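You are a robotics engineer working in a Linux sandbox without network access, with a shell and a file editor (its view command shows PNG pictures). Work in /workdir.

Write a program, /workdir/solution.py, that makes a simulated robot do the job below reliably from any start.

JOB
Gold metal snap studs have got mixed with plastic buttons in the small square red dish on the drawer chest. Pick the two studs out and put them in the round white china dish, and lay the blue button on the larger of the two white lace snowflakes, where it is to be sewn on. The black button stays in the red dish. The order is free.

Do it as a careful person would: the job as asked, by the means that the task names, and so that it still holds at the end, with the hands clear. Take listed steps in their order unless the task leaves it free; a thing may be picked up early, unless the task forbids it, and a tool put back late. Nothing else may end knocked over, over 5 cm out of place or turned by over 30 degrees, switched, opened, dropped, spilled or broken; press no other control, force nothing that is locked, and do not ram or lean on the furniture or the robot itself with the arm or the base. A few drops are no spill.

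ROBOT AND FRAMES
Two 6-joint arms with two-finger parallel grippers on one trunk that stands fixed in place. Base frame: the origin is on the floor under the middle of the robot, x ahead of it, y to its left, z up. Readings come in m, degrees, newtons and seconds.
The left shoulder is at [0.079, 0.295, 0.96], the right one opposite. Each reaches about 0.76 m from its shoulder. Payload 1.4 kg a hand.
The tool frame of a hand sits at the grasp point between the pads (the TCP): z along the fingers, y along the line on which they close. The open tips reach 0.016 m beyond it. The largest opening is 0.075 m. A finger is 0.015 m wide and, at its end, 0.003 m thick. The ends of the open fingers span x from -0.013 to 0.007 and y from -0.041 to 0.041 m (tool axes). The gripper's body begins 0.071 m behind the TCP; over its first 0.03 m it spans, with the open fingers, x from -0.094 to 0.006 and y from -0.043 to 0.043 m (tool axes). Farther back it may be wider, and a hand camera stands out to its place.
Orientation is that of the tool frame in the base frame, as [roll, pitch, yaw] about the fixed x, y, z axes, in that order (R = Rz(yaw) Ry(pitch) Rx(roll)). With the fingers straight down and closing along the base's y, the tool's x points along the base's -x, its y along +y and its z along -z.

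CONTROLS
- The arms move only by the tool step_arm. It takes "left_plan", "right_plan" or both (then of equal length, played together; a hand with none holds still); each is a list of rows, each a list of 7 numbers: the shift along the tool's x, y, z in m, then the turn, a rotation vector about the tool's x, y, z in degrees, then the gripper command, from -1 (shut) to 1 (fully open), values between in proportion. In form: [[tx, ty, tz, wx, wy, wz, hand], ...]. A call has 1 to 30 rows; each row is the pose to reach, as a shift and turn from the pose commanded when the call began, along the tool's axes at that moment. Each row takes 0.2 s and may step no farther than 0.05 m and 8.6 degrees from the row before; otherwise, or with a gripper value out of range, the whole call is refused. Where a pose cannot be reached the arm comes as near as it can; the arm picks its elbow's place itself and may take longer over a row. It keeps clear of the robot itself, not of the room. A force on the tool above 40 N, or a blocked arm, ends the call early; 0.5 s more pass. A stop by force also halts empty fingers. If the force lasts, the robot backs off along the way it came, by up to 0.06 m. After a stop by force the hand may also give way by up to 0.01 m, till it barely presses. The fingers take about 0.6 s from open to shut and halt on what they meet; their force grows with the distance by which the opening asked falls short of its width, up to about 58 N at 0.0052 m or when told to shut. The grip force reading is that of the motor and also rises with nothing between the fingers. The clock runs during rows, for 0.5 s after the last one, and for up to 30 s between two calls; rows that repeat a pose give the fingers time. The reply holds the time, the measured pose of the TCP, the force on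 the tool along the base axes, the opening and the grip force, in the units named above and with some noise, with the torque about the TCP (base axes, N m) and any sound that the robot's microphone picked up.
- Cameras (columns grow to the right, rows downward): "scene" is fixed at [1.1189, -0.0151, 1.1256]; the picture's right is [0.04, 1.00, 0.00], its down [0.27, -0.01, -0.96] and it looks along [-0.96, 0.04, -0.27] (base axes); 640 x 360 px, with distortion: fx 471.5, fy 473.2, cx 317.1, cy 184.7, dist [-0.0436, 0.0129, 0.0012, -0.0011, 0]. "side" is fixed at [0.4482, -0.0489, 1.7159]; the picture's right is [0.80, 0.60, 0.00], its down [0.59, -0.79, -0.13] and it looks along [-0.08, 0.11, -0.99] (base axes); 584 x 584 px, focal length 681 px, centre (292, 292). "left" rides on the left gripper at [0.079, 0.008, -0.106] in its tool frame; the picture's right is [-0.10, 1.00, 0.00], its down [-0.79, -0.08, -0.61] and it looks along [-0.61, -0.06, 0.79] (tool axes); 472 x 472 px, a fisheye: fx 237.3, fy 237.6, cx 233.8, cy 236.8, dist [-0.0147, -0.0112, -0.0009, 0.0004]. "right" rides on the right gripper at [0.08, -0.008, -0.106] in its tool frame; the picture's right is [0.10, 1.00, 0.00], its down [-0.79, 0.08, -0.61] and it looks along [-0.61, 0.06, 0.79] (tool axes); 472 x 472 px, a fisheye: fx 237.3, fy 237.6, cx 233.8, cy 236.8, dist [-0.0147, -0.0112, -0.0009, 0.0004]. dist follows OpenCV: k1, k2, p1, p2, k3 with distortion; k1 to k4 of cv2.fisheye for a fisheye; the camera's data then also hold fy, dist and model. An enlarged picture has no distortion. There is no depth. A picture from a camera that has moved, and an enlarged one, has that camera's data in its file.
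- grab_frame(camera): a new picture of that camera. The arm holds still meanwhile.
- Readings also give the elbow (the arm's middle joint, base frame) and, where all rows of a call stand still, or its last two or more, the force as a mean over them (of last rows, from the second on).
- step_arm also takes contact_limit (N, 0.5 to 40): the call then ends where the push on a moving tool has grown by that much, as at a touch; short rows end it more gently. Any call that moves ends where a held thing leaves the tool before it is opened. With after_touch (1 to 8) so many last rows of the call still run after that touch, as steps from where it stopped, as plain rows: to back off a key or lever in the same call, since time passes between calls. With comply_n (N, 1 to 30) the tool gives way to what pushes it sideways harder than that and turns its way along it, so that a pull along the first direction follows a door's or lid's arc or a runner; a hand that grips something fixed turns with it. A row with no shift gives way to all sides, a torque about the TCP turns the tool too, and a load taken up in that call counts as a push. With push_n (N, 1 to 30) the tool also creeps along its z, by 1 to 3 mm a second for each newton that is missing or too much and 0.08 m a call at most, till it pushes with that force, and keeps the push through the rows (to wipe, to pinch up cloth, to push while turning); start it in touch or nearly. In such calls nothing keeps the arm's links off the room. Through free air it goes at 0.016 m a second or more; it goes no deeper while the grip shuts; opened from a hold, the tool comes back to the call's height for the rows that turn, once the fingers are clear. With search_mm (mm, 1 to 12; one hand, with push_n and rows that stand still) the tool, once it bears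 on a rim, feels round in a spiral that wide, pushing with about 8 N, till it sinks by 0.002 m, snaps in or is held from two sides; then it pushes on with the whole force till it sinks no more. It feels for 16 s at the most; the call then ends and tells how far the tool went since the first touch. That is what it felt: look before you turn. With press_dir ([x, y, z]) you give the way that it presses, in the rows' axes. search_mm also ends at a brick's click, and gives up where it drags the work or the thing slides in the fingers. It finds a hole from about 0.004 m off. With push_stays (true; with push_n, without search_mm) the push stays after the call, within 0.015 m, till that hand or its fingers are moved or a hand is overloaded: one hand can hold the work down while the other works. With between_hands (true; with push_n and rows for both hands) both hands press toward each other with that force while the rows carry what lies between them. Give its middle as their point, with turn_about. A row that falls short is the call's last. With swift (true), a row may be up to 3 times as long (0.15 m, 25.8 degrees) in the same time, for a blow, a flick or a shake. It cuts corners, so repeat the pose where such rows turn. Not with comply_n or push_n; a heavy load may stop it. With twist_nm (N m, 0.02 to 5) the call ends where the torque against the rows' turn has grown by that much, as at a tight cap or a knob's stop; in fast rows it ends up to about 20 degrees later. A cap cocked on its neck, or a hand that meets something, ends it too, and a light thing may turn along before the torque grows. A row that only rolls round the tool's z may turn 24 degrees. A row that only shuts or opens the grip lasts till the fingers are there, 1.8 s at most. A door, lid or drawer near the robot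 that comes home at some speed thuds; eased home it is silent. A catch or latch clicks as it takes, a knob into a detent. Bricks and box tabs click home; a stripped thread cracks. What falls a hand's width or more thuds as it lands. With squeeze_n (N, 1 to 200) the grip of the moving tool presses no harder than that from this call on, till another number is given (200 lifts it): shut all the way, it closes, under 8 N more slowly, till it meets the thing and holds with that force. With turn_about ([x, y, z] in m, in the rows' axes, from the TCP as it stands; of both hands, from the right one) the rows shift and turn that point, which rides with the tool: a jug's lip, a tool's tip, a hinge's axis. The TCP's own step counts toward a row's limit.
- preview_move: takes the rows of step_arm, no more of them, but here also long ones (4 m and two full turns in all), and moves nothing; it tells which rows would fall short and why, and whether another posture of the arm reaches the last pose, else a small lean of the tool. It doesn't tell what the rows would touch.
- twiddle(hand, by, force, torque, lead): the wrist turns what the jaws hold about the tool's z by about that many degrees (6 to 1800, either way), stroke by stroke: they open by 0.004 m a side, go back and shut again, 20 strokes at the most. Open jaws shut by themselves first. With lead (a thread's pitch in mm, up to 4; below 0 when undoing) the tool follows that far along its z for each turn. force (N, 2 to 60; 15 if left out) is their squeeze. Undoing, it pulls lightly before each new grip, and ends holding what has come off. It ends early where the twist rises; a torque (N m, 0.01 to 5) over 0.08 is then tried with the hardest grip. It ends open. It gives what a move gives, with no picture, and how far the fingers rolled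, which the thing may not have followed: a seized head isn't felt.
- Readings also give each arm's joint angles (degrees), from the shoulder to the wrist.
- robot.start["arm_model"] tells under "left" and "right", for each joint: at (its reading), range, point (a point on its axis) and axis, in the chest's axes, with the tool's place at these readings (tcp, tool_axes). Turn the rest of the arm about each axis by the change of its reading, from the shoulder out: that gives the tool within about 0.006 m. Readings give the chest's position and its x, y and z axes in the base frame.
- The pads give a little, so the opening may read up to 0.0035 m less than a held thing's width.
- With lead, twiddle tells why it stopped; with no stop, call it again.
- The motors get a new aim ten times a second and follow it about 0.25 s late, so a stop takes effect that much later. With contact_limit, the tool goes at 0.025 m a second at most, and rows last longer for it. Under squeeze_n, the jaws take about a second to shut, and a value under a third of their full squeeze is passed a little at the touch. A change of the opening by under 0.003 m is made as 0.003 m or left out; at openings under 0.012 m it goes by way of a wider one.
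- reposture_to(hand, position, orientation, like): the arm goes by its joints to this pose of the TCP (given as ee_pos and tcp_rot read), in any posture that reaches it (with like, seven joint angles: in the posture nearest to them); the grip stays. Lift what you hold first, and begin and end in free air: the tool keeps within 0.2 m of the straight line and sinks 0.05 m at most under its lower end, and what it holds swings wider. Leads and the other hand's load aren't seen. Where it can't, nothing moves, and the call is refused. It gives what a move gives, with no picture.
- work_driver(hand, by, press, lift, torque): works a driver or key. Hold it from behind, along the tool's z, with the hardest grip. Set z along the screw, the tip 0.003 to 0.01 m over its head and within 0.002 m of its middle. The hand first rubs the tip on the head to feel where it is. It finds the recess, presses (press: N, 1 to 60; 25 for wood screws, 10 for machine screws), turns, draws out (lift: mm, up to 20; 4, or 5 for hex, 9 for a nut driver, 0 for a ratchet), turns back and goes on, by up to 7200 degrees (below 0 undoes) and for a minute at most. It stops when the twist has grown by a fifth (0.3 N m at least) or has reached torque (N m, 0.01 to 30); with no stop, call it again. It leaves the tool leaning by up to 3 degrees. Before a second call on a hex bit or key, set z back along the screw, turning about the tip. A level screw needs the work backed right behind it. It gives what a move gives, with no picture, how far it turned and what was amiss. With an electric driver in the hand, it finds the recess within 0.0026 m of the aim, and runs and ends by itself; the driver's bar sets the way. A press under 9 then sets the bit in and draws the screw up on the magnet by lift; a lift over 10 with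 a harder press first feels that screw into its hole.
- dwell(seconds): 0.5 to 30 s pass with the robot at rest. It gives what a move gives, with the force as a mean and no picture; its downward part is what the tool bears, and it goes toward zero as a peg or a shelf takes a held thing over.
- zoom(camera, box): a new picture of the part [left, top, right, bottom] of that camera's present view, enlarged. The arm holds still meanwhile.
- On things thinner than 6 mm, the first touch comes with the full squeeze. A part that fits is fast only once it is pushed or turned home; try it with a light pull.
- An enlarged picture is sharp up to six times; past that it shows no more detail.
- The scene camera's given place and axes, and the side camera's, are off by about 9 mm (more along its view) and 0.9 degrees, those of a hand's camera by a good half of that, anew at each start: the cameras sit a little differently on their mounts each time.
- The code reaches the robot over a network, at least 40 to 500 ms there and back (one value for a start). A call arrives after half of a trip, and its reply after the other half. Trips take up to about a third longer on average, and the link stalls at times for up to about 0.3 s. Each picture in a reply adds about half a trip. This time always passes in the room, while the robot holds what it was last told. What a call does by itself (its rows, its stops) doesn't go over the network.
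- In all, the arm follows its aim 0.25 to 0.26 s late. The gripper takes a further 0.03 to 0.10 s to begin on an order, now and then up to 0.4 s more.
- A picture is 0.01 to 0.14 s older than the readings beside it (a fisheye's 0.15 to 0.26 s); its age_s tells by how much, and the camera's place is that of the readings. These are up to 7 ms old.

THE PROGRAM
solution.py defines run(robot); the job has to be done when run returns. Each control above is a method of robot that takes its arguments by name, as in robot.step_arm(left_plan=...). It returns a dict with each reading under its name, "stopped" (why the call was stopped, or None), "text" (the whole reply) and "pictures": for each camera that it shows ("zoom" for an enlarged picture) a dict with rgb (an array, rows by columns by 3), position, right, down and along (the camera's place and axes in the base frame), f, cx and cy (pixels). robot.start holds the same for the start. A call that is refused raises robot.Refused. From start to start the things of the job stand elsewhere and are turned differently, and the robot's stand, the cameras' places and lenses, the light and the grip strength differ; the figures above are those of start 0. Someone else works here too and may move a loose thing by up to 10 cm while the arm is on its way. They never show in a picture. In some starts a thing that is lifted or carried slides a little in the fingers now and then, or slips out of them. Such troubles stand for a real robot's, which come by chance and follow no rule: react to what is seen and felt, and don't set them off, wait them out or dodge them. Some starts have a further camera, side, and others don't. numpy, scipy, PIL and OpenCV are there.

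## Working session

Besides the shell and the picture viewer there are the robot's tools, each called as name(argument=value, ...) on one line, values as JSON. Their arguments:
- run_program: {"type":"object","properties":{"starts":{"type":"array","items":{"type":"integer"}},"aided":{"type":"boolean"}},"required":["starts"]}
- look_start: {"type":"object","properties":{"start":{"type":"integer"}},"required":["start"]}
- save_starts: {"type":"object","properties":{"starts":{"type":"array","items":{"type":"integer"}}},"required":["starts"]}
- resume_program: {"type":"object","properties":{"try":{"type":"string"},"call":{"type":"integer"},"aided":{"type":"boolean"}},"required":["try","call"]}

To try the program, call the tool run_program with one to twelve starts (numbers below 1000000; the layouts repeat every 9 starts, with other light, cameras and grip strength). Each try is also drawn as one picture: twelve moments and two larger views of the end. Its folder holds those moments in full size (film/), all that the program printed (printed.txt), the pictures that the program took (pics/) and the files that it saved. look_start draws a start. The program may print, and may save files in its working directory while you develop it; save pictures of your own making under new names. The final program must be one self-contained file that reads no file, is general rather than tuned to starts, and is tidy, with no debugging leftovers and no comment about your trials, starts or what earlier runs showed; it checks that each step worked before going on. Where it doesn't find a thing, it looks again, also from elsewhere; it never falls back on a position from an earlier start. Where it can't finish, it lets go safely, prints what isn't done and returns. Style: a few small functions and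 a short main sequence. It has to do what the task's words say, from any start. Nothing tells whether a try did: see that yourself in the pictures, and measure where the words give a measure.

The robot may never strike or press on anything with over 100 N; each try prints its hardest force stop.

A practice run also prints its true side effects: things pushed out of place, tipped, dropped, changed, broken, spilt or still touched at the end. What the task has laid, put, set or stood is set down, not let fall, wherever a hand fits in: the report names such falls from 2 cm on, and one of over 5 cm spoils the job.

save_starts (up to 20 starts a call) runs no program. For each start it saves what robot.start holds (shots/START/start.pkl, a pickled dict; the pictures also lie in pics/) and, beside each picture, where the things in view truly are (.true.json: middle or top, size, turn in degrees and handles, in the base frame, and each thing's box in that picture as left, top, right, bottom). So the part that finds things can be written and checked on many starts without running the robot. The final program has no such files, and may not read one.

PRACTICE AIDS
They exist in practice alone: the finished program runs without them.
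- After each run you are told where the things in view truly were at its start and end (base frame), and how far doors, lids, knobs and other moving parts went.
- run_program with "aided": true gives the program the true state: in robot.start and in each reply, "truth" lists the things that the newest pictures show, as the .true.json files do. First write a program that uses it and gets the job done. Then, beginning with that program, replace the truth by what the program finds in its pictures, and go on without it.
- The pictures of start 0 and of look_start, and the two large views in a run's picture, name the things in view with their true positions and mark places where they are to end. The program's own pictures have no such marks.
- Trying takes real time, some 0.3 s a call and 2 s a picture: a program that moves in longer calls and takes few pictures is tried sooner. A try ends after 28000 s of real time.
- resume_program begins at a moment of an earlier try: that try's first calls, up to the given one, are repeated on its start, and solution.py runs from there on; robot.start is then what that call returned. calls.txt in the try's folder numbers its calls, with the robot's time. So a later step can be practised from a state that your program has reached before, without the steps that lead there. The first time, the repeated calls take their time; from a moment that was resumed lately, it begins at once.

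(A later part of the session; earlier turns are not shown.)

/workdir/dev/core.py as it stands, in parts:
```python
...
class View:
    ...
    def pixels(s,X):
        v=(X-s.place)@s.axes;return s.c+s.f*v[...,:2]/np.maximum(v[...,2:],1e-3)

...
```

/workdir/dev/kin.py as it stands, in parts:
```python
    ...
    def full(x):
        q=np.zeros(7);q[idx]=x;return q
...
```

```bash
cd /workdir && cat dev/sheet.py dev/an5.py dev/truth.py; cat runs/005_start2/notes.txt | head -120; ls runs/005_start2 runs/005_start2/pics | head -40
```

```text
import pickle,numpy as np,cv2,sys,glob
# usage: sheet.py run_glob tags cols size
L=[]
for d in sorted(glob.glob(sys.argv[1])):
    for l in pickle.load(open(d+'/log.pkl','rb')): l['run']=d.split('start')[-1]; L.append(l)
tags=sys.argv[2].split(',');n=int(sys.argv[3]);S=int(sys.argv[4])
ims=[]
for l in L:
    if l['tag'] in tags or tags==['all']:
        im=cv2.resize(l['view']['rgb'][...,::-1],(S,S),interpolation=cv2.INTER_AREA)
        cv2.putText(im,'%s %s %s %.0f'%(l['run'],l['side'][0],l['tag'],l['t']),(3,13),0,0.42,(0,255,255),1);ims.append(im)
if len(sys.argv)>5: ims=eval('ims[%s]'%sys.argv[5])
print(len(ims))
while len(ims)%n: ims.append(ims[0]*0)
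cv2.imwrite('/workdir/dev/a.png',np.vstack([np.hstack(ims[i:i+n]) for i in range(0,len(ims),n)]))
import sys;sys.path.insert(0,'dev')
from core import *
def V(l):
    v=View.__new__(View);v.__dict__.update(l['view']);return v
def top(v,c,half,res):
    g=np.arange(-half,half,res);G=np.stack([*np.meshgrid(c[0]+g,c[1]+g,indexing='ij'),np.full((len(g),)*2,c[2])],-1)
    return cv2.remap(v.rgb,v.pixels(G).astype('f4'),None,cv2.INTER_CUBIC)
L=pickle.load(open('runs/004_start1/log.pkl','rb'))
ims=[]
for side,idx,c in (('right',0,[0.47,-0.15,0.79]),('right',3,[0.47,0.0,0.762]),('left',1,[0.47,0.15,0.762])):
    S=[l for l in L if l['side']==side and l['tag']=='survey'];last=[l for l in L if l['side']==side][-1]
    l=S[idx];v=V(l);p,R=l['pose'];Z=spin(np.degrees(np.arctan2(*(p-l['pivot'])[1::-1])));R=Z@last['sag']@Z.T@R
    v.place=p+R@last['eye'];v.axes=R@l['eye_axes']
    ims.append(top(v,c,0.18,0.0006))
M=pickle.load(open('runs/003_start5/log.pkl','rb'))[0]['pic']
v=View(M,M['position'],np.array([M['right'],M['down'],M['along']]).T)
D=discs(v,'stud',0.766);g=[v.ground(v.pixels(d[0]),0.766)[0] for d in D];print(np.array(g)*1000)
g=[x for x in g if abs(x[0]-0.43)<0.03 and abs(x[1]-0.01)<0.05];c=np.mean(g,0)+[0.018,0,0.006]
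im=cv2.convertScaleAbs(top(v,c,0.05,0.05/300),alpha=2)
for k in range(0,600,30): cv2.line(im,(k,295),(k,305),(255,255,0))
ims.append(im[:600,:600])
cv2.imwrite('dev/a.png',np.vstack([np.hstack(ims[:2]),np.hstack(ims[2:])])[...,::-1])
import json,glob,pickle,sys
def truth(s):
    out=[];seen=set()
    for f in sorted(glob.glob(f'/workdir/shots/{s}/pics/*.true.json')):
        for t in json.load(open(f))['things']:
            k=(t['name'],tuple(t['centre']))
            if k not in seen: seen.add(k); out.append(t)
    return out
if __name__=='__main__':
  for s in range(int(sys.argv[1]),int(sys.argv[2])):
    st=pickle.load(open(f'/workdir/shots/{s}/start.pkl','rb'))
    print('==',s,list(st['pictures']),st['left_ee_pos'],st['right_ee_pos'],st['chest position'], st['pictures']['scene']['position'], st['pictures'].get('side',{}).get('position'))
    for t in sorted(truth(s),key=lambda t:t['name']):
        if t['name'] in('top chest drawer',): print('   ',t['name'],t['centre'],t['handles']);continue
        print('   ',t['name'],t['centre'],t.get('size'),t.get('yaw'),t.get('tilt'),t.get('foot_top_z'))
l 1.9 want [  7.6 148.1  -2.4] moved [  9.9 147.7  -1.7] at [302.3 299.7 970.6] F [1.6, -0.3, 1.1] gap 0.0751 0.1  
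r 4.8 want [190.9 -95.8 -62.1] moved [192.3 -94.4 -57.4] at [ 487.2 -238.7  914.7] F [1.2, 1.4, 1.4] gap 0.0751 0.1  
r 8.0 want [-23.2  85.8  -4.7] moved [-27.2  85.8  -7.6] at [ 460.  -152.9  907.2] F [0.3, 0.8, 0.1] gap 0.0751 0.1  
r 11.0 want [-35.4  80.8   2.8] moved [-35.6  78.5   2.9] at [424.4 -74.5 910.1] F [-1.7, -1.1, -0.9] gap 0.0751 0.0  
r 14.2 want [-55.1  73.2  -0.1] moved [-53.8  71.8  -2.2] at [370.6  -2.7 907.8] F [-3.7, -3.9, -2.3] gap 0.0751 0.2  
tips [ 95.8 240.  347.6 262. ] eye shift [-1.1  3.5 -3.1]
level [(1, 0, 480), (2, 0, 351), (2, 1, 1038), (3, 0, 192), (3, 1, 722), (3, 2, 1038)] z 0.7537 [-1.9  3.2  5.5  0.1  0.   0.2 -0.1 -0.1 -0.   0.   0.1  0.  -0.   0.  -0.2] res 0.91
r 21.9 want [ -9.6   9.3 -70.2] moved [ -7.4   9.  -75.4] at [363.2   6.3 832.4] F [3.1, 3.3, -1.5] gap 0.0751 0.1  
plan yaw 77 off 30 lean 10 [3.5 5. ]
r 24.9 want [ 10.5  24.7 -19.4] moved [ 12.4  24.9 -11.3] at [375.6  31.2 821.2] F [-2.8, -2.8, 0.6] gap 0.0211 0.1  
   servo disc [374.5  36.5 765.9] q 1.00 rel(fw,side,up) [  4.9   3.2 -55.3] true [0.382, 0.028, 0.767] 1
r 26.8 want [ -1.3   2.3 -12. ] moved [ -1.9   1.5 -10.8] at [373.8  32.7 810.4] F [-0.6, -2.5, 0.8] gap 0.0211 0.1  
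   servo disc [375.   36.8 765.4] q 1.00 rel(fw,side,up) [  4.3   0.2 -45. ] true [0.382, 0.028, 0.767] 1
r 28.8 want [  1.    1.1 -12. ] moved [ -0.4   1.8 -13.3] at [373.3  34.5 797.1] F [-1.8, -3.0, 0.9] gap 0.0211 0.0  
   servo disc [375.3  37.1 765.8] q 1.00 rel(fw,side,up) [  3.   -1.2 -31.3] true [0.382, 0.028, 0.767] 1
r 30.6 want [  1.8  -0.4 -12. ] moved [  1.1   0.1 -11.9] at [374.4  34.5 785.2] F [-4.9, -5.1, 0.4] gap 0.0211 0.0  
   servo disc [376.2  36.9 765.4] q 1.00 rel(fw,side,up) [  2.8  -1.2 -19.8] true [0.382, 0.028, 0.767] 1
r 32.5 want [ 1.6 -0.6 -7.8] moved [ 1.3  1.1 -6.1] at [375.7  35.7 779.1] F [-2.2, -2.5, 0.7] gap 0.0211 0.1  
   servo disc [376.5  37.  765.3] q 1.00 rel(fw,side,up) [  1.5  -0.4 -13.8] true [0.382, 0.028, 0.767] 1
r 34.4 want [ 0.6 -1.7  0. ] moved [-0.3 -1.2 -1.1] at [375.5  34.5 778. ] F [-4.7, -5.6, 1.6] gap 0.0211 0.1  
   servo disc [376.9  36.6 764.8] q 1.00 rel(fw,side,up) [  2.4  -0.9 -13.1] true [0.382, 0.028, 0.767] 1
r 36.2 want [ 1.2 -0.9  0. ] moved [ 0.5 -0.5  0. ] at [376.  34. 778.] F [-2.6, -2.2, 0.3] gap 0.0211 0.0  
   servo disc [377.4  36.2 764.7] q 1.00 rel(fw,side,up) [  2.5  -0.9 -13.3] true [0.382, 0.028, 0.767] 1
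r 38.1 want [ 1.2 -0.8  0. ] moved [2.2 0.1 0.4] at [378.1  34.  778.4] F [0.2, 0.2, 0.4] gap 0.0211 0.0  
   servo disc [377.8  35.9 765.4] q 1.00 rel(fw,side,up) [  1.7   0.8 -13. ] true [0.382, 0.028, 0.767] 1
r 40.0 want [-0.5 -1.2  0. ] moved [-1.5 -1.7 -1.1] at [376.7  32.4 777.3] F [-1.6, -0.6, 0.6] gap 0.0211 0.1  
   servo disc [377.7  36.  765.1] q 1.00 rel(fw,side,up) [  3.7  -0.2 -12.2] true [0.382, 0.028, 0.767] 1
r 41.9 want [ 0.9  0.6 -3. ] moved [ 0.4 -0.4 -1. ] at [377.   32.  776.3] F [-3.5, -3.5, 0.6] gap 0.0211 0.0  
   servo disc [377.8  36.3 764.6] q 1.00 rel(fw,side,up) [  4.4   0.3 -11.7] true [0.382, 0.028, 0.767] 1
r 43.8 want [ 0.5  1.3 -3. ] moved [-0.2 -0.2 -4.4] at [376.8  31.7 771.9] F [-3.9, -1.7, 0.9] gap 0.0211 0.0  
   servo disc [377.7  36.  765.4] q 1.00 rel(fw,side,up) [ 4.4  0.1 -6.5] true [0.382, 0.028, 0.767] 1
r 45.7 want [ 0.7  1.3 -3. ] moved [ 2.5  3.5 -1.5] at [379.3  35.2 770.4] F [2.0, 2.3, 0.4] gap 0.0211 0.1  
   servo disc [377.4  36.3 766. ] q 1.00 rel(fw,side,up) [ 0.6  2.1 -4.4] true [0.382, 0.028, 0.767] 1
r 47.6 want [-2.1 -1.9 -3. ] moved [ 0.2  0.5 -0.8] at [379.5  35.7 769.6] F [0.7, 0.4, 1.3] gap 0.0211 0.0  
   servo disc [377.3  36.6 765.7] q 1.00 rel(fw,side,up) [ 0.3  2.3 -3.9] true [0.382, 0.028, 0.767] 1
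r 49.4 want [-2.3 -2.2 -3. ] moved [-1.7 -2.4 -2.8] at [377.8  33.3 766.8] F [-2.0, -1.4, 1.5] gap 0.0211 0.1  
   servo disc [377.3  35.3 766.5] q 1.00 rel(fw,side,up) [ 1.8  1.  -0.3] true [0.382, 0.028, 0.767] 1
r 51.4 want [-0.7 -1.1 -3. ] moved [ 0.1 -0.1 -0.5] at [377.8  33.2 766.3] F [-1.9, -2.7, 3.1] gap 0.0211 0.1  
   servo disc [377.3  35.  766.1] q 1.00 rel(fw,side,up) [ 1.6  0.9 -0.2] true [0.382, 0.028, 0.766] 1
r 54.6 want [0. 0. 0.] moved [-0.2  0.3  0.3] at [377.6  33.5 766.6] F [-0.8, 0.0, 3.1] gap 0.0116 14.5  
   shut disc [378.   37.9 764.2] q 0.70 rel(fw,side,up) [ 4.4  0.6 -2.4] true [0.383, 0.028, 0.767] 4
r 56.9 want [ 2.2  2.4 21.7] moved [-2.  -2.6  3.3] at [375.6  30.9 769.9] F [3.3, 3.9, -1.4] gap 0.0116 14.2  
r 58.4 want [ 0.   0.  18.4] moved [-0.9 -1.8 18.2] at [374.7  29.1 788.1] F [-0.1, -0.2, -2.1] gap 0.0116 14.4  
   lift disc [375.3  34.2 784.7] q 0.68 rel(fw,side,up) [ 5.1  0.6 -3.4] true [0.379, 0.024, 0.787] 4
RESULT stud h -0.2 gap 0.0116 0.0116
r 60.6 want [ 1.8  1.9 17.6] moved [ 1.1  1.9 19.3] at [375.8  31.1 807.4] F [0.9, 0.2, -1.2] gap 0.0116 14.8  
r 63.5 want [  20.1 -116.    -0.9] moved [  21.6 -112.4   -0.7] at [397.4 -81.3 806.6] F [2.4, 4.2, -1.4] gap 0.0116 14.8  
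r 66.6 want [  18.6 -119.7   -1. ] moved [  16.9 -119.6    1.2] at [ 414.3 -201.   807.9] F [3.0, 1.6, -0.2] gap 0.0116 14.0  
r 68.4 want [  1.7  -0.  -12. ] moved [ 3.8  0.1 -6.1] at [ 418.1 -200.8  801.8] F [-2.5, 0.5, 2.1] gap 0.0116 14.8  
r 69.7 want [ -2.1  -0.2 -12. ] moved [ -2.4  -0.6 -10.8] at [ 415.7 -201.4  791. ] F [-1.6, -0.5, 1.4] gap 0.0116 14.4  
r 71.0 want [  0.3   0.4 -12. ] moved [ -2.2  -0.6 -14.7] at [ 413.5 -202.   776.3] F [-5.0, 0.0, 2.0] gap 0.0116 14.3  
r 72.3 want [ 2.5  1.  -3. ] moved [ 3.1  0.9 -2.7] at [ 416.7 -201.1  773.5] F [-2.9, -0.9, 1.3] gap 0.0116 14.2  
r 73.6 want [-0.7  0.1 -3. ] moved [ 1.8  0.3 -1.4] at [ 418.5 -200.8  772.1] F [-0.8, 0.2, 2.2] gap 0.0116 14.5  
r 74.8 want [-2.5 -0.2 -3. ] moved [-1.1  0.6 -2.6] at [ 417.3 -200.2  769.5] F [-2.3, -0.4, 2.6] gap 0.0116 14.1  
r 76.1 want [-1.3 -0.8 -3. ] moved [-0.1 -0.5  0.1] at [ 417.2 -200.7  769.6] F [-4.1, -1.7, 3.0] gap 0.0116 14.6  
r 77.4 want [-1.2 -0.3 -3. ] moved [-0.1  0.1 -0.5] at [ 417.2 -200.6  769.2] F [-3.3, 0.2, 3.9] gap 0.0116 14.0  
PUT h -7.5 0.0116
r 79.7 want [0. 0. 0.] moved [ 0.8 -0.7 -0. ] at [ 418.  -201.3  769.1] F [-4.1, -0.4, 4.1] gap 0.0197 0.0  
r 81.7 want [ 6.7  1.9 46.5] moved [-1.9 -0.4 31.2] at [ 416.1 -201.7  800.3] F [1.4, 1.4, -2.7] gap 0.0197 0.0  
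r 83.2 want [ 0.   0.  15.3] moved [ 1.5  1.1 14.2] at [ 417.6 -200.6  814.6] F [-0.5, 0.7, -2.5] gap 0.0197 0.1  
r 85.1 want [-30.5  -8.5  57.1] moved [-26.5  -7.5  62.9] at [ 391.1 -208.1  877.5] F [3.1, 1.7, -0.9] gap 0.0751 0.0  
r 89.5 want [-31.4 179.9 -39.8] moved [-36.3 176.6 -38.5] at [354.8 -31.5 838.9] F [-3.3, -3.4, 0.5] gap 0.0751 0.0  
plan yaw 44 off 0 lean 10 [4. 4.]
r 91.8 want [ 14.2  25.6 -23.6] moved [ 17.2  27.6 -22.6] at [372.   -3.9 816.3] F [1.2, 0.3, 0.6] gap 0.0571 0.0  
   servo disc [376.9   0.6 767.8] q 0.95 rel(fw,side,up) [  6.6   0.  -48.5] true [0.382, -0.008, 0.767] 1
r 93.7 want [  2.7   2.4 -12. ] moved [  1.4   2.5 -10.7] at [373.5  -1.4 805.6] F [0.2, -0.2, 0.5] gap 0.0272 0.1  
   servo disc [376.6   0.9 768. ] q 0.80 rel(fw,side,up) [  3.9  -0.3 -37.5] true [0.382, -0.008, 0.767] 1
r 95.6 want [  1.    0.3 -12. ] moved [  1.6   0.1 -12.1] at [375.1  -1.3 793.5] F [-2.1, -2.3, -0.6] gap 0.0211 0.2  
   servo disc [377.8   0.6 767.1] q 0.81 rel(fw,side,up) [  3.3  -0.4 -26.4] true [0.382, -0.008, 0.767] 1
r 97.5 want [  0.6  -0.2 -12. ] moved [ -0.7  -0.5 -13.1] at [374.3  -1.8 780.4] F [-4.1, -2.5, 0.2] gap 0.0211 0.1  
   servo disc [378.5   1.2 766.7] q 0.89 rel(fw,side,up) [  5.1  -0.6 -13.8] true [0.382, -0.008, 0.767] 1
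r 99.4 want [2.  0.9 0. ] moved [1.6 0.5 0.2] at [375.9  -1.3 780.6] F [-2.9, -3.2, 1.7] gap 0.0211 0.1  
   servo disc [378.9   0.7 766.7] q 0.87 rel(fw,side,up) [  3.6  -0.5 -13.9] true [0.382, -0.008, 0.767] 1
r 101.3 want [ 0.9 -0.1 -3. ] moved [ 2.6  1.8 -2.2] at [378.5   0.5 778.4] F [-1.7, -0.4, 0.6] gap 0.0211 0.0  
   servo disc [380.    1.2 765.2] q 0.97 rel(fw,side,up) [  1.6  -0.5 -13.2] true [0.382, -0.008, 0.767] 1
r 103.2 want [-0.6 -1.4  0. ] moved [ 0.  -0.1 -0.6] at [378.5   0.4 777.8] F [0.5, 1.6, 1.2] gap 0.0211 0.0  
   servo disc [380.2   1.3 765.3] q 0.96 rel(fw,side,up) [  1.9  -0.5 -12.5] true [0.382, -0.008, 0.767] 1
r 105.1 want [-0.4 -1.2  0. ] moved [-1.9 -2.5 -0.1] at [376.6  -2.1 777.7] F [-3.6, -3.2, 0.1] gap 0.0211 0.0  
   servo disc [379.9   0.1 766.1] q 1.00 rel(fw,side,up) [  3.9  -0.6 -11.6] true [0.382, -0.008, 0.767] 1
r 107.0 want [1.1 0.1 0. ] moved [ 0.4 -0.5 -0.1] at [377.   -2.6 777.6] F [-3.5, -2.3, 0.9] gap 0.0211 0.0  
   servo disc [379.8  -0.1 766.3] q 1.00 rel(fw,side,up) [  3.8  -0.  -11.3] true [0.382, -0.008, 0.767] 1
r 108.9 want [ 0.6  0.5 -3. ] moved [ 1.8  1.9 -2.5] at [378.8  -0.7 775.1] F [0.0, 3.1, 1.2] gap 0.0211 0.0  
   servo disc [380.5   0.9 765.6] q 0.98 rel(fw,side,up) [ 2.3  0.  -9.5] true [0.382, -0.008, 0.767] 1
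r 110.8 want [-0.5 -0.5 -3. ] moved [-1.2 -1.2 -2.2] at [377.6  -1.9 772.9] F [-3.4, -2.6, -0.2] gap 0.0211 0.1  
   servo disc [380.6   0.9 765.1] q 0.96 rel(fw,side,up) [ 4.2 -0.  -7.8] true [0.382, -0.008, 0.767] 1
r 112.7 want [ 0.9  0.7 -3. ] moved [ 2.1  1.6 -2.2] at [379.7  -0.3 770.7] F [1.9, 3.8, -0.7] gap 0.0211 0.1  
   servo disc [380.9   1.4 765.1] q 1.00 rel(fw,side,up) [ 2.1  0.4 -5.6] true [0.382, -0.008, 0.767] 1
r 114.6 want [-0.9 -0.4 -3. ] moved [-1.7 -1.8 -3.7] at [378.   -2.1 767. ] F [1.0, 1.8, 0.5] gap 0.0211 0.1  
   servo disc [380.1   0.7 765.6] q 1.00 rel(fw,side,up) [ 3.5  0.6 -1.4] true [0.382, -0.008, 0.767] 1
r 116.4 want [-0.1  0.8 -3. ] moved [ 0.5  0.4 -0.8] at [378.5  -1.7 766.2] F [-3.9, -3.2, 2.0] gap 0.0211 0.1  
   servo disc [380.4   0.8 765.2] q 1.00 rel(fw,side,up) [ 3.1  0.6 -1. ] true [0.382, -0.008, 0.767] 1
r 118.3 want [-0.3  0.5 -3. ] moved [ 0.   0.1 -0.4] at [378.5  -1.6 765.8] F [-3.0, -2.3, 4.8] gap 0.0211 0.1  
   servo disc [380.7   1.1 764.4] q 1.00 rel(fw,side,up) [ 3.5  0.5 -1.4] true [0.382, -0.008, 0.766] 0
r 121.6 want [0. 0. 0.] moved [-0.5  0.9  0.3] at [378.   -0.7 766.1] F [-3.5, -3.6, 3.2] gap 0.0119 14.1  
   shut disc [380.4   2.1 764.2] q 0.88 rel(fw,side,up) [ 3.7  0.4 -1.9] true [0.382, -0.007, 0.766] 1
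r 123.9 want [ 2.4  2.2 21.7] moved [-1.2 -0.9  4.1] at [376.8  -1.5 770.2] F [0.5, 1.0, -2.6] gap 0.0119 14.3  
r 125.4 want [ 0.   0.  17.6] moved [ 1.6  0.7 20.3] at [378.3  -0.8 790.5] F [0.5, 1.0, -2.4] gap 0.0119 13.5  
   lift disc [380.9   2.1 788.3] q 0.84 rel(fw,side,up) [ 3.9  0.3 -2.2] true [0.382, -0.007, 0.789] 1
RESULT stud h -1.4 gap 0.0119 0.0119
r 127.4 want [ 1.7  1.6 15.2] moved [ 1.9  1.5 15.2] at [380.2   0.6 805.7] F [-0.9, -0.3, -1.7] gap 0.0119 14.0  
r 130.3 want [   6.9 -100.3   -0. ] moved [  6.4 -99.8  -0.1] at [386.6 -99.2 805.6] F [2.4, 1.5, -2.2] gap 0.0119 13.9  
r 133.2 want [   7.4 -100.8    0.1] moved [   9.1 -100.9    1.7] at [ 395.6 -200.1  807.2] F [3.6, 1.6, -2.4] gap 0.0119 14.1  
r 135.1 want [ -1.6   0.1 -12. ] moved [ 1.9  0.6 -3.9] at [ 397.5 -199.4  803.4] F [1.0, 0.0, 2.7] gap 0.0119 15.0  
r 136.3 want [ -3.5  -0.6 -12. ] moved [ -7.1  -1.2 -14.4] at [ 390.4 -200.6  788.9] F [0.1, 1.0, 1.0] gap 0.0119 13.7  
r 137.7 want [  3.6   0.6 -12. ] moved [  1.9   0.5 -12.1] at [ 392.3 -200.1  776.9] F [-1.1, -0.5, 1.6] gap 0.0119 14.6  
r 138.9 want [ 1.7  0.1 -3.2] moved [ 0.4 -0.  -4. ] at [ 392.7 -200.1  772.9] F [-3.2, -1.2, 2.1] gap 0.0119 13.7  
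r 140.2 want [ 1.3  0.1 -3. ] moved [ 0.  -0.  -3.3] at [ 392.8 -200.2  769.6] F [-2.8, -0.1, 1.7] gap 0.0119 13.8  
r 141.5 want [ 1.2  0.2 -3. ] moved [4.6 1.3 0.1] at [ 397.4 -198.9  769.6] F [-2.4, -0.7, 2.3] gap 0.0119 14.3  
r 142.8 want [-3.4 -1.1 -3. ] moved [ 0.1 -0.7 -0.4] at [ 397.5 -199.6  769.2] F [-1.8, 0.3, 3.1] gap 0.0119 14.3  
PUT h -7.6 0.0119
r 145.1 want [0. 0. 0.] moved [ 0.4 -0.3 -0. ] at [ 397.9 -199.9  769.2] F [-2.6, -0.3, 3.8] gap 0.0197 0.0  
r 147.2 want [ 6.7  2.  46.4] moved [ 0.7 -0.3 33.7] at [ 398.6 -200.1  803. ] F [3.7, 1.4, -2.6] gap 0.0197 0.1  
r 148.7 want [ 0.   0.  12.7] moved [ 1.3  0.9 13.5] at [ 399.9 -199.3  816.5] F [3.7, 1.3, -1.2] gap 0.0197 0.1  
r 150.6 want [-34.6  -9.3  55.2] moved [-31.6  -7.7  58.5] at [ 368.3 -207.   875. ] F [3.0, -0.1, -0.8] gap 0.0751 0.0  
r 154.5 want [-68.3 -93.   95. ] moved [-70.1 -92.5  94.5] at [ 298.1 -299.5  969.5] F [-0.1, 1.2, -0.5] gap 0.0751 0.1  
l 157.1 want [183.5 -59.5 -60.6] moved [177.9 -57.  -60. ] at [480.2 242.7 910.6] F [-5.4, 1.5, -1.8] gap 0.0751 0.0  
l 160.4 want [-16.1 -89.7  -0.6] moved [-11.6 -91.8   2.2] at [468.5 150.8 912.8] F [-5.7, 2.0, -1.3] gap 0.0751 0.0  
l 163.6 want [-43.9 -78.7  -2.8] moved [-46.3 -80.8  -4.2] at [422.2  70.  908.7] F [-4.0, 1.7, -1.9] gap 0.0751 0.1  
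l 166.7 want [-52.9 -68.7   1.3] moved [-52.4 -66.7   0.3] at [369.8   3.3 909. ] F [-2.7, 1.1, 0.1] gap 0.0751 0.1  
tips [112.4 268.  364.4 244. ] eye shift [ 0.8 -0.6 -0.8]
runs/005_start2:
calls.txt
film
film.png
log.pkl
notes.txt
pics
printed.txt
solution.py

runs/005_start2/pics:
000_left.json
000_left.png
000_right.json
000_right.png
000_scene.json
000_scene.png
000_side.json
000_side.png
003_zoom.json
003_zoom.png
005_zoom.json
005_zoom.png
007_zoom.json
007_zoom.png
008_zoom.json
008_zoom.png
011_zoom.json
011_zoom.png
012_zoom.json
012_zoom.png
014_zoom.json
014_zoom.png
015_zoom.json
015_zoom.png
016_side.json
016_side.png
018_side.json
018_side.png
020_zoom.json
```

```bash
cd /workdir && python dev/sheet.py 'runs/005_start*' survey 8 240
```

```text
48
```

View /workdir/dev/a.png

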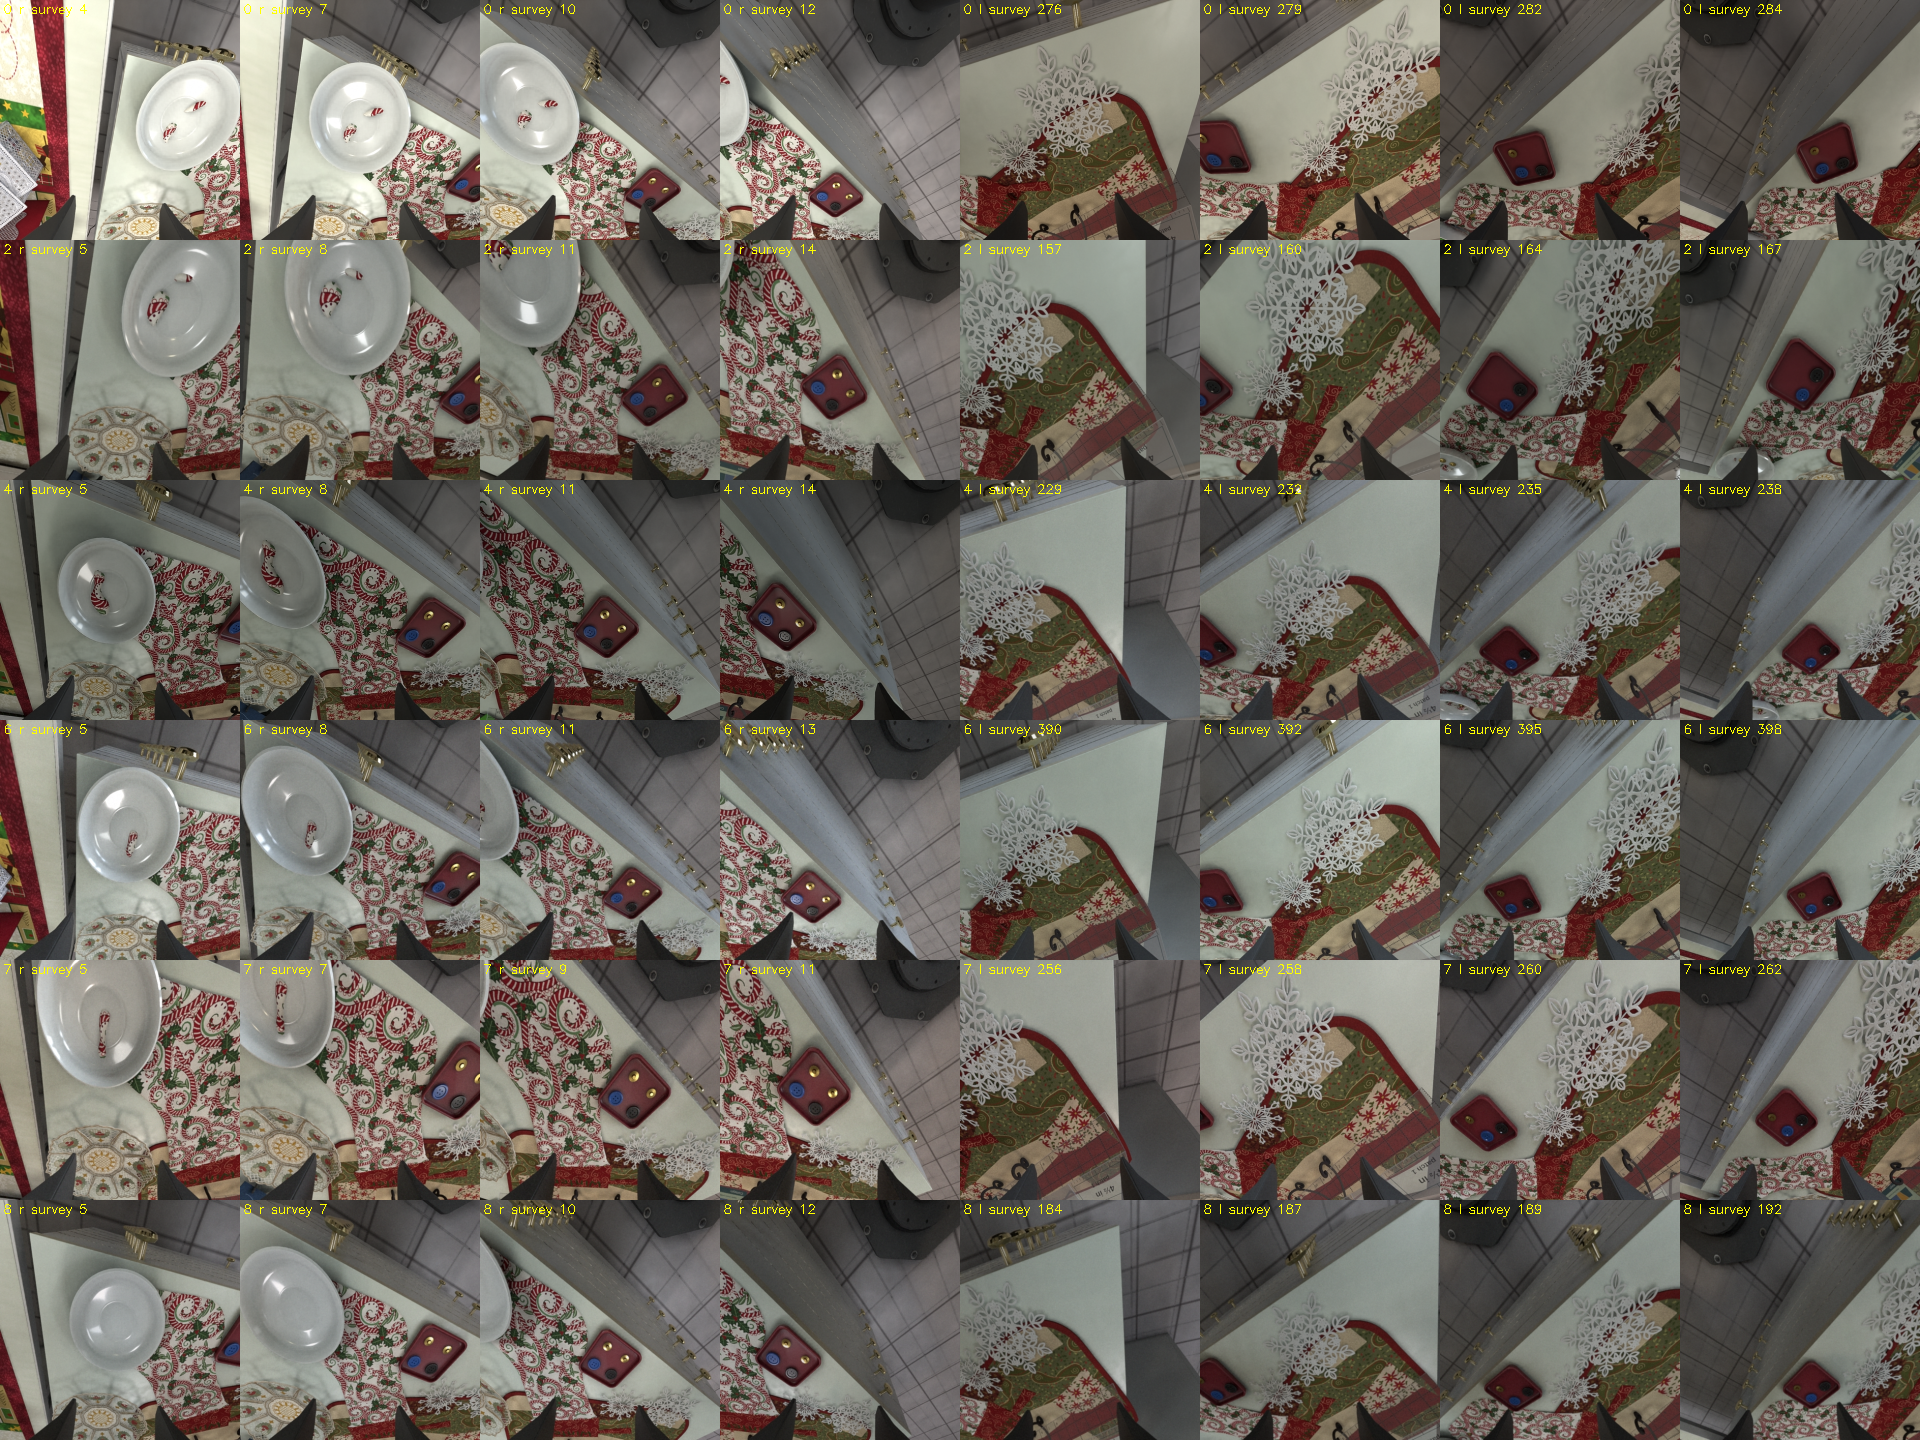

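View /workdir/start0/pics/000_side.png

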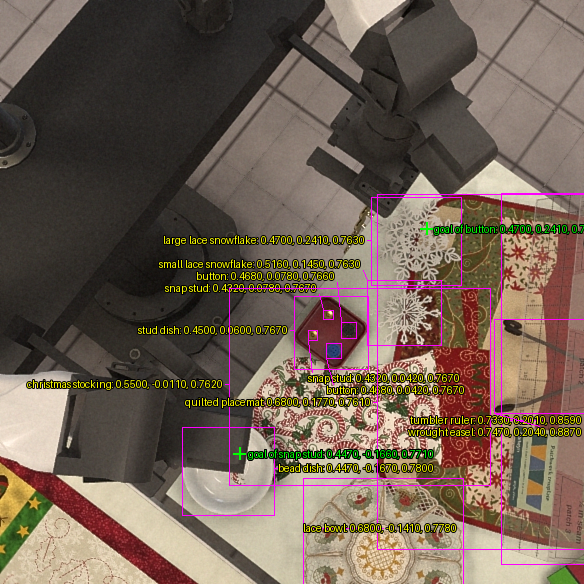

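```bash
cd /workdir && python -c "
import pickle,numpy as np
from scipy.spatial.transform import Rotation as Rot
np.set_printoptions(precision=3,suppress=True)
for s in range(20):
    st=pickle.load(open(f'shots/{s}/start.pkl','rb'));p=st['pictures']['right']
    R=Rot.from_euler('xyz',st['right_tcp_rot'],degrees=True).as_matrix()
    print(s,p['rgb'].shape,round(p['f']),round(p['cx']),round(p['cy']),p.get('model'),R.T@(np.array(p['position'])-st['right_ee_pos']),R.T@p['along'],st['right_ee_pos'],st['left_ee_pos'],list(st['pictures']))
print(st['arm_model']['right']['range'], p.keys())
"; python dev/sheet.py 'runs/005_start*' dish 8 240
```

```text
0 (472, 472, 3) 237 234 237 fisheye [ 0.081 -0.007 -0.105] [-0.608  0.059  0.792] [0.308, -0.1277, 0.9885] [0.3307, 0.2147, 0.9881] ['scene', 'right', 'left', 'side']
1 (472, 472, 3) 237 234 237 fisheye [ 0.081 -0.007 -0.105] [-0.61   0.061  0.79 ] [0.3145, -0.1118, 0.9882] [0.3063, 0.1285, 0.9879] ['scene', 'right', 'left', 'side']
2 (472, 472, 3) 237 234 237 fisheye [ 0.081 -0.007 -0.105] [-0.609  0.06   0.791] [0.2999, -0.1445, 0.9881] [0.2973, 0.152, 0.9884] ['scene', 'right', 'left', 'side']
3 (472, 472, 3) 237 234 237 fisheye [ 0.081 -0.008 -0.105] [-0.606  0.061  0.793] [0.3138, -0.1148, 0.9882] [0.3037, 0.1346, 0.9876] ['scene', 'right', 'left', 'side']
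4 (472, 472, 3) 237 234 237 fisheye [ 0.081 -0.008 -0.105] [-0.609  0.06   0.791] [0.2782, -0.184, 1.0255] [0.3121, 0.1169, 0.9886] ['scene', 'right', 'left', 'side']
5 (472, 472, 3) 237 234 237 fisheye [ 0.081 -0.007 -0.105] [-0.609  0.059  0.791] [0.3021, -0.1461, 1.0234] [0.2538, 0.0978, 1.0231] ['scene', 'right', 'left', 'side']
6 (472, 472, 3) 237 234 237 fisheye [ 0.081 -0.007 -0.105] [-0.61  0.06  0.79] [0.3144, -0.111, 0.9885] [0.2606, 0.0802, 0.9885] ['scene', 'right', 'left', 'side']
7 (472, 472, 3) 237 234 237 fisheye [ 0.081 -0.008 -0.105] [-0.608  0.06   0.791] [0.2944, -0.1589, 0.9882] [0.2652, 0.0684, 1.0156] ['scene', 'right', 'left', 'side']
8 (472, 472, 3) 237 234 237 fisheye [ 0.081 -0.007 -0.105] [-0.61   0.059  0.79 ] [0.3334, -0.2118, 0.9881] [0.2593, 0.0803, 0.9883] ['scene', 'right', 'left', 'side']
9 (472, 472, 3) 237 234 237 fisheye [ 0.081 -0.008 -0.105] [-0.609  0.058  0.791] [0.2633, -0.0755, 0.9883] [0.3014, 0.1407, 0.9883] ['scene', 'right', 'left', 'side']
10 (472, 472, 3) 237 234 237 fisheye [ 0.08  -0.007 -0.105] [-0.607  0.06   0.792] [0.3081, -0.1283, 0.9881] [0.297, 0.1517, 0.9877] ['scene', 'right', 'left', 'side']
11 (472, 472, 3) 237 234 237 fisheye [ 0.081 -0.007 -0.105] [-0.609  0.059  0.791] [0.3051, -0.1334, 0.9883] [0.305, 0.1367, 0.9883] ['scene', 'right', 'left', 'side']
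12 (472, 472, 3) 237 234 237 fisheye [ 0.081 -0.008 -0.105] [-0.609  0.06   0.791] [0.2973, -0.1528, 0.988] [0.2899, 0.1617, 1.0238] ['scene', 'right', 'left', 'side']
13 (472, 472, 3) 237 234 237 fisheye [ 0.081 -0.008 -0.105] [-0.608  0.059  0.791] [0.2863, -0.169, 1.0124] [0.2617, 0.0824, 0.9882] ['scene', 'right', 'left', 'side']
14 (472, 472, 3) 237 234 237 fisheye [ 0.081 -0.007 -0.105] [-0.61  0.06  0.79] [0.3103, -0.1231, 0.9884] [0.3049, 0.1324, 0.988] ['scene', 'right', 'left', 'side']
15 (472, 472, 3) 237 234 237 fisheye [ 0.081 -0.007 -0.105] [-0.609  0.058  0.791] [0.3024, -0.1394, 0.9885] [0.2954, 0.1526, 0.9885] ['scene', 'right', 'left', 'side']
16 (472, 472, 3) 237 234 237 fisheye [ 0.079 -0.007 -0.102] [-0.609  0.059  0.791] [0.3204, -0.2296, 0.9883] [0.312, 0.1183, 0.9882] ['scene', 'right', 'left', 'side']
17 (472, 472, 3) 237 234 237 fisheye [ 0.081 -0.008 -0.105] [-0.61   0.059  0.79 ] [0.2945, -0.1569, 0.9877] [0.3138, 0.1092, 0.9886] ['scene', 'right', 'left', 'side']
18 (472, 472, 3) 237 234 237 fisheye [ 0.081 -0.007 -0.105] [-0.609  0.059  0.791] [0.2631, -0.0774, 0.9883] [0.2782, 0.1852, 1.0092] ['scene', 'right', 'left', 'side']
19 (472, 472, 3) 237 234 237 fisheye [ 0.081 -0.007 -0.105] [-0.61  0.06  0.79] [0.2917, -0.1592, 0.9878] [0.297, 0.1488, 0.9878] ['scene', 'right', 'left', 'side']
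[[-148.0, 173.0], [-88.0, 118.0], [0.0, 0.0], [2.0, 175.0], [-88.0, 88.0], [2.0, 178.0], [-118.0, 118.0]] dict_keys(['position', 'right', 'down', 'along', 'f', 'cx', 'cy', 'fy', 'dist', 'model', 'age_s', 'rgb'])
31
```

View /workdir/dev/a.png

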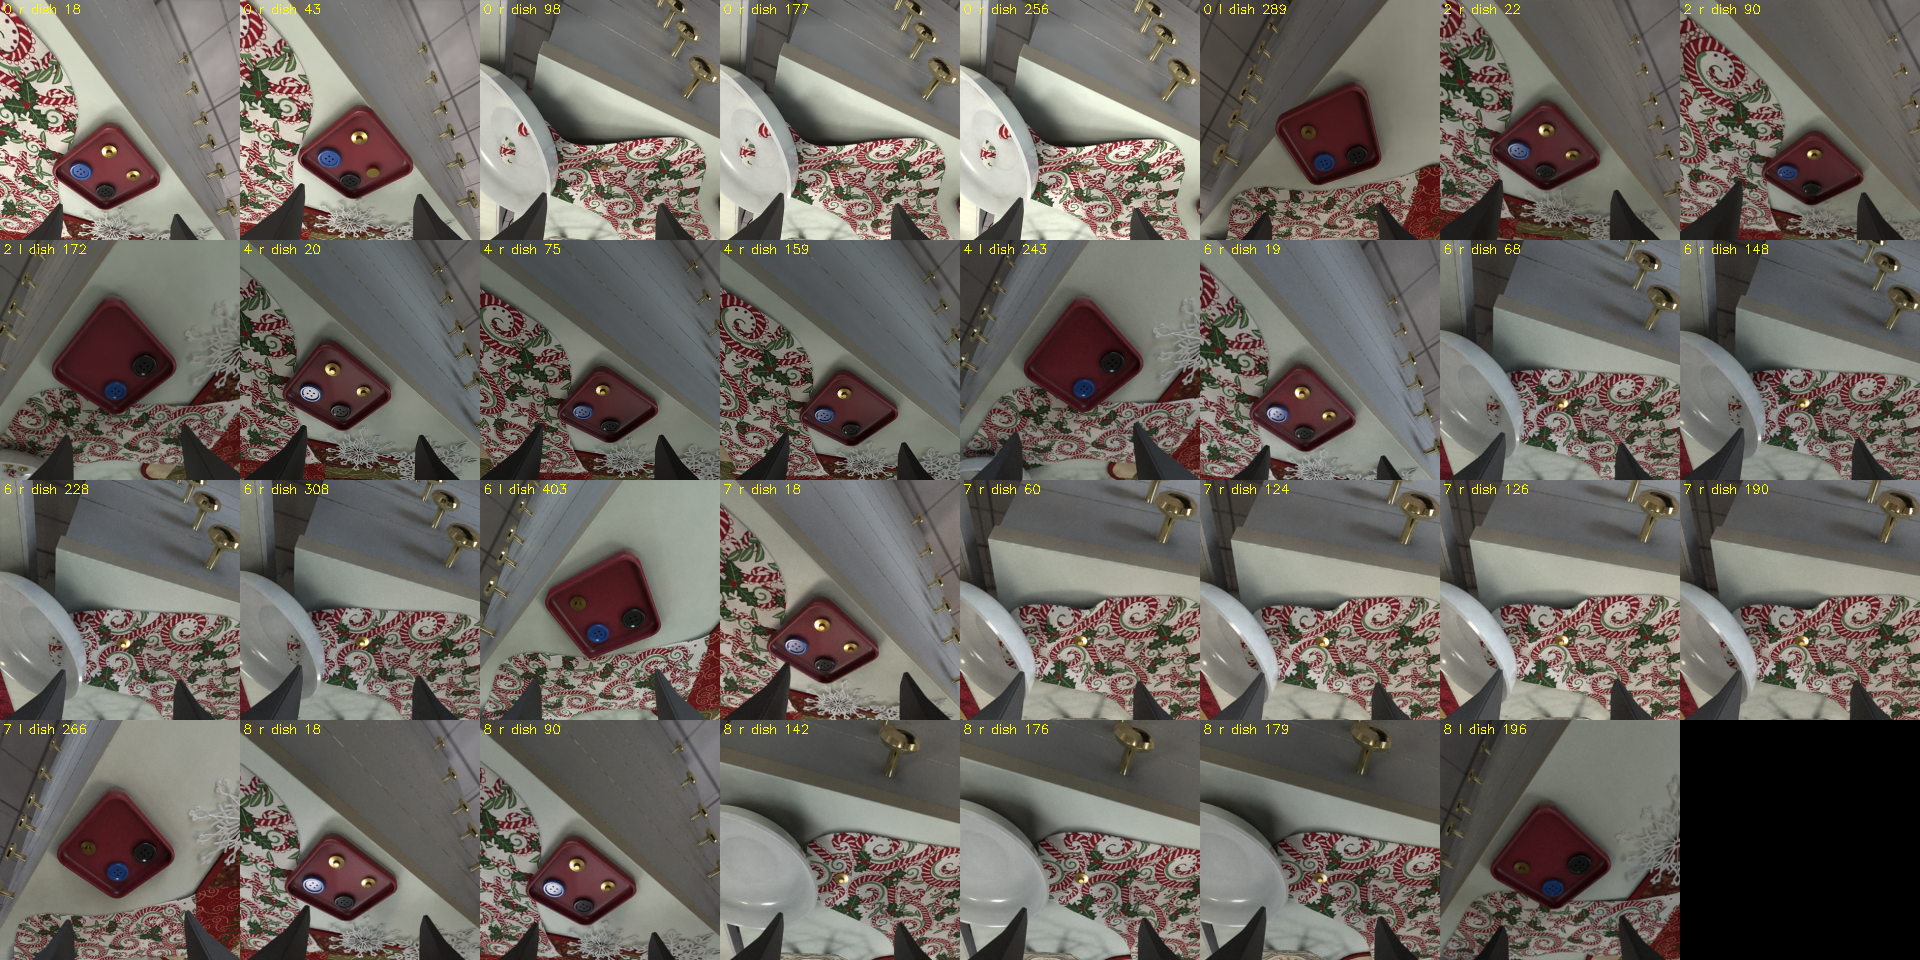

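```bash
cd /workdir && cat > dev/load.py <<'E'
import pickle,glob,numpy as np,cv2
from scipy.spatial.transform import Rotation as Rot
def spin(a): return Rot.from_euler('z',a,degrees=True).as_matrix()
def entries(pat,View,tags=None):
    for d in sorted(glob.glob(pat)):
        L=pickle.load(open(d+'/log.pkl','rb'))
        for i,l in enumerate(L):
            if tags and l['tag'] not in tags: continue
            v=View.__new__(View);v.__dict__.update(l['view'])
            if 'c' in l['view']: v.centre=v.c
            if isinstance(v.rgb,bytes): v.rgb=cv2.imdecode(np.frombuffer(v.rgb,'u1'),1)
            if np.allclose(l['sag'],np.eye(3)):
                last=[m for m in L if m['side']==l['side']][-1]
                p,R=l['pose'];Z=spin(np.degrees(np.arctan2(*(p-l['pivot'])[1::-1])));R=Z@last['sag']@Z.T@R
                v.place=p+R@last['eye'];v.axes=R@l['eye_axes']
            l['run']=d.split('start')[-1];l['i']=i
            yield l,v
def true(l,name): return [t for t in l.get('truth') or [] if t['name']==name]
def sheet(ims,n,path='/workdir/dev/a.png'):
    ims=list(ims)
    while len(ims)%n: ims.append(ims[0]*0)
    cv2.imwrite(path,np.vstack([np.hstack(ims[i:i+n]) for i in range(0,len(ims),n)])[...,::-1])
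def label(im,s,y=12): cv2.putText(im,s,(2,y),0,0.4,(255,255,0),1);return im
E
cat > dev/t1.py <<'E'
import sys;sys.path.insert(0,'dev')
from core import *
from load import *
def top(v,c,half,res):
    g=np.arange(-half,half,res);G=np.stack([*np.meshgrid(c[0]+g,c[1]+g,indexing='ij'),np.full((len(g),)*2,c[2])],-1)
    return cv2.remap(v.rgb,v.pixels(G).astype('f4'),None,cv2.INTER_CUBIC)
ims=[];seen={}
for l,v in entries('runs/005_*',View,['dish','servo','placed','touch']):
    for t in true(l,'snap stud'):
        d=true(l,'stud dish')
        if d and np.linalg.norm(np.array(t['centre'])-d[0]['centre'])<0.05: continue
        k=(l['run'],l['tag'],round(t['centre'][1],2));seen[k]=seen.get(k,0)+1
        if seen[k] not in(1,6) : continue
        ims.append(label(top(v,np.array(t['centre']),0.024,0.0002)[:240,:240].copy(),'%s %s %.0f z%.3f t%s'%(l['run'],l['tag'],l['t'],t['centre'][2],t.get('tilt'))))
print(len(ims));sheet(ims[:32],8)
E
python dev/t1.py
```

```text
30
```

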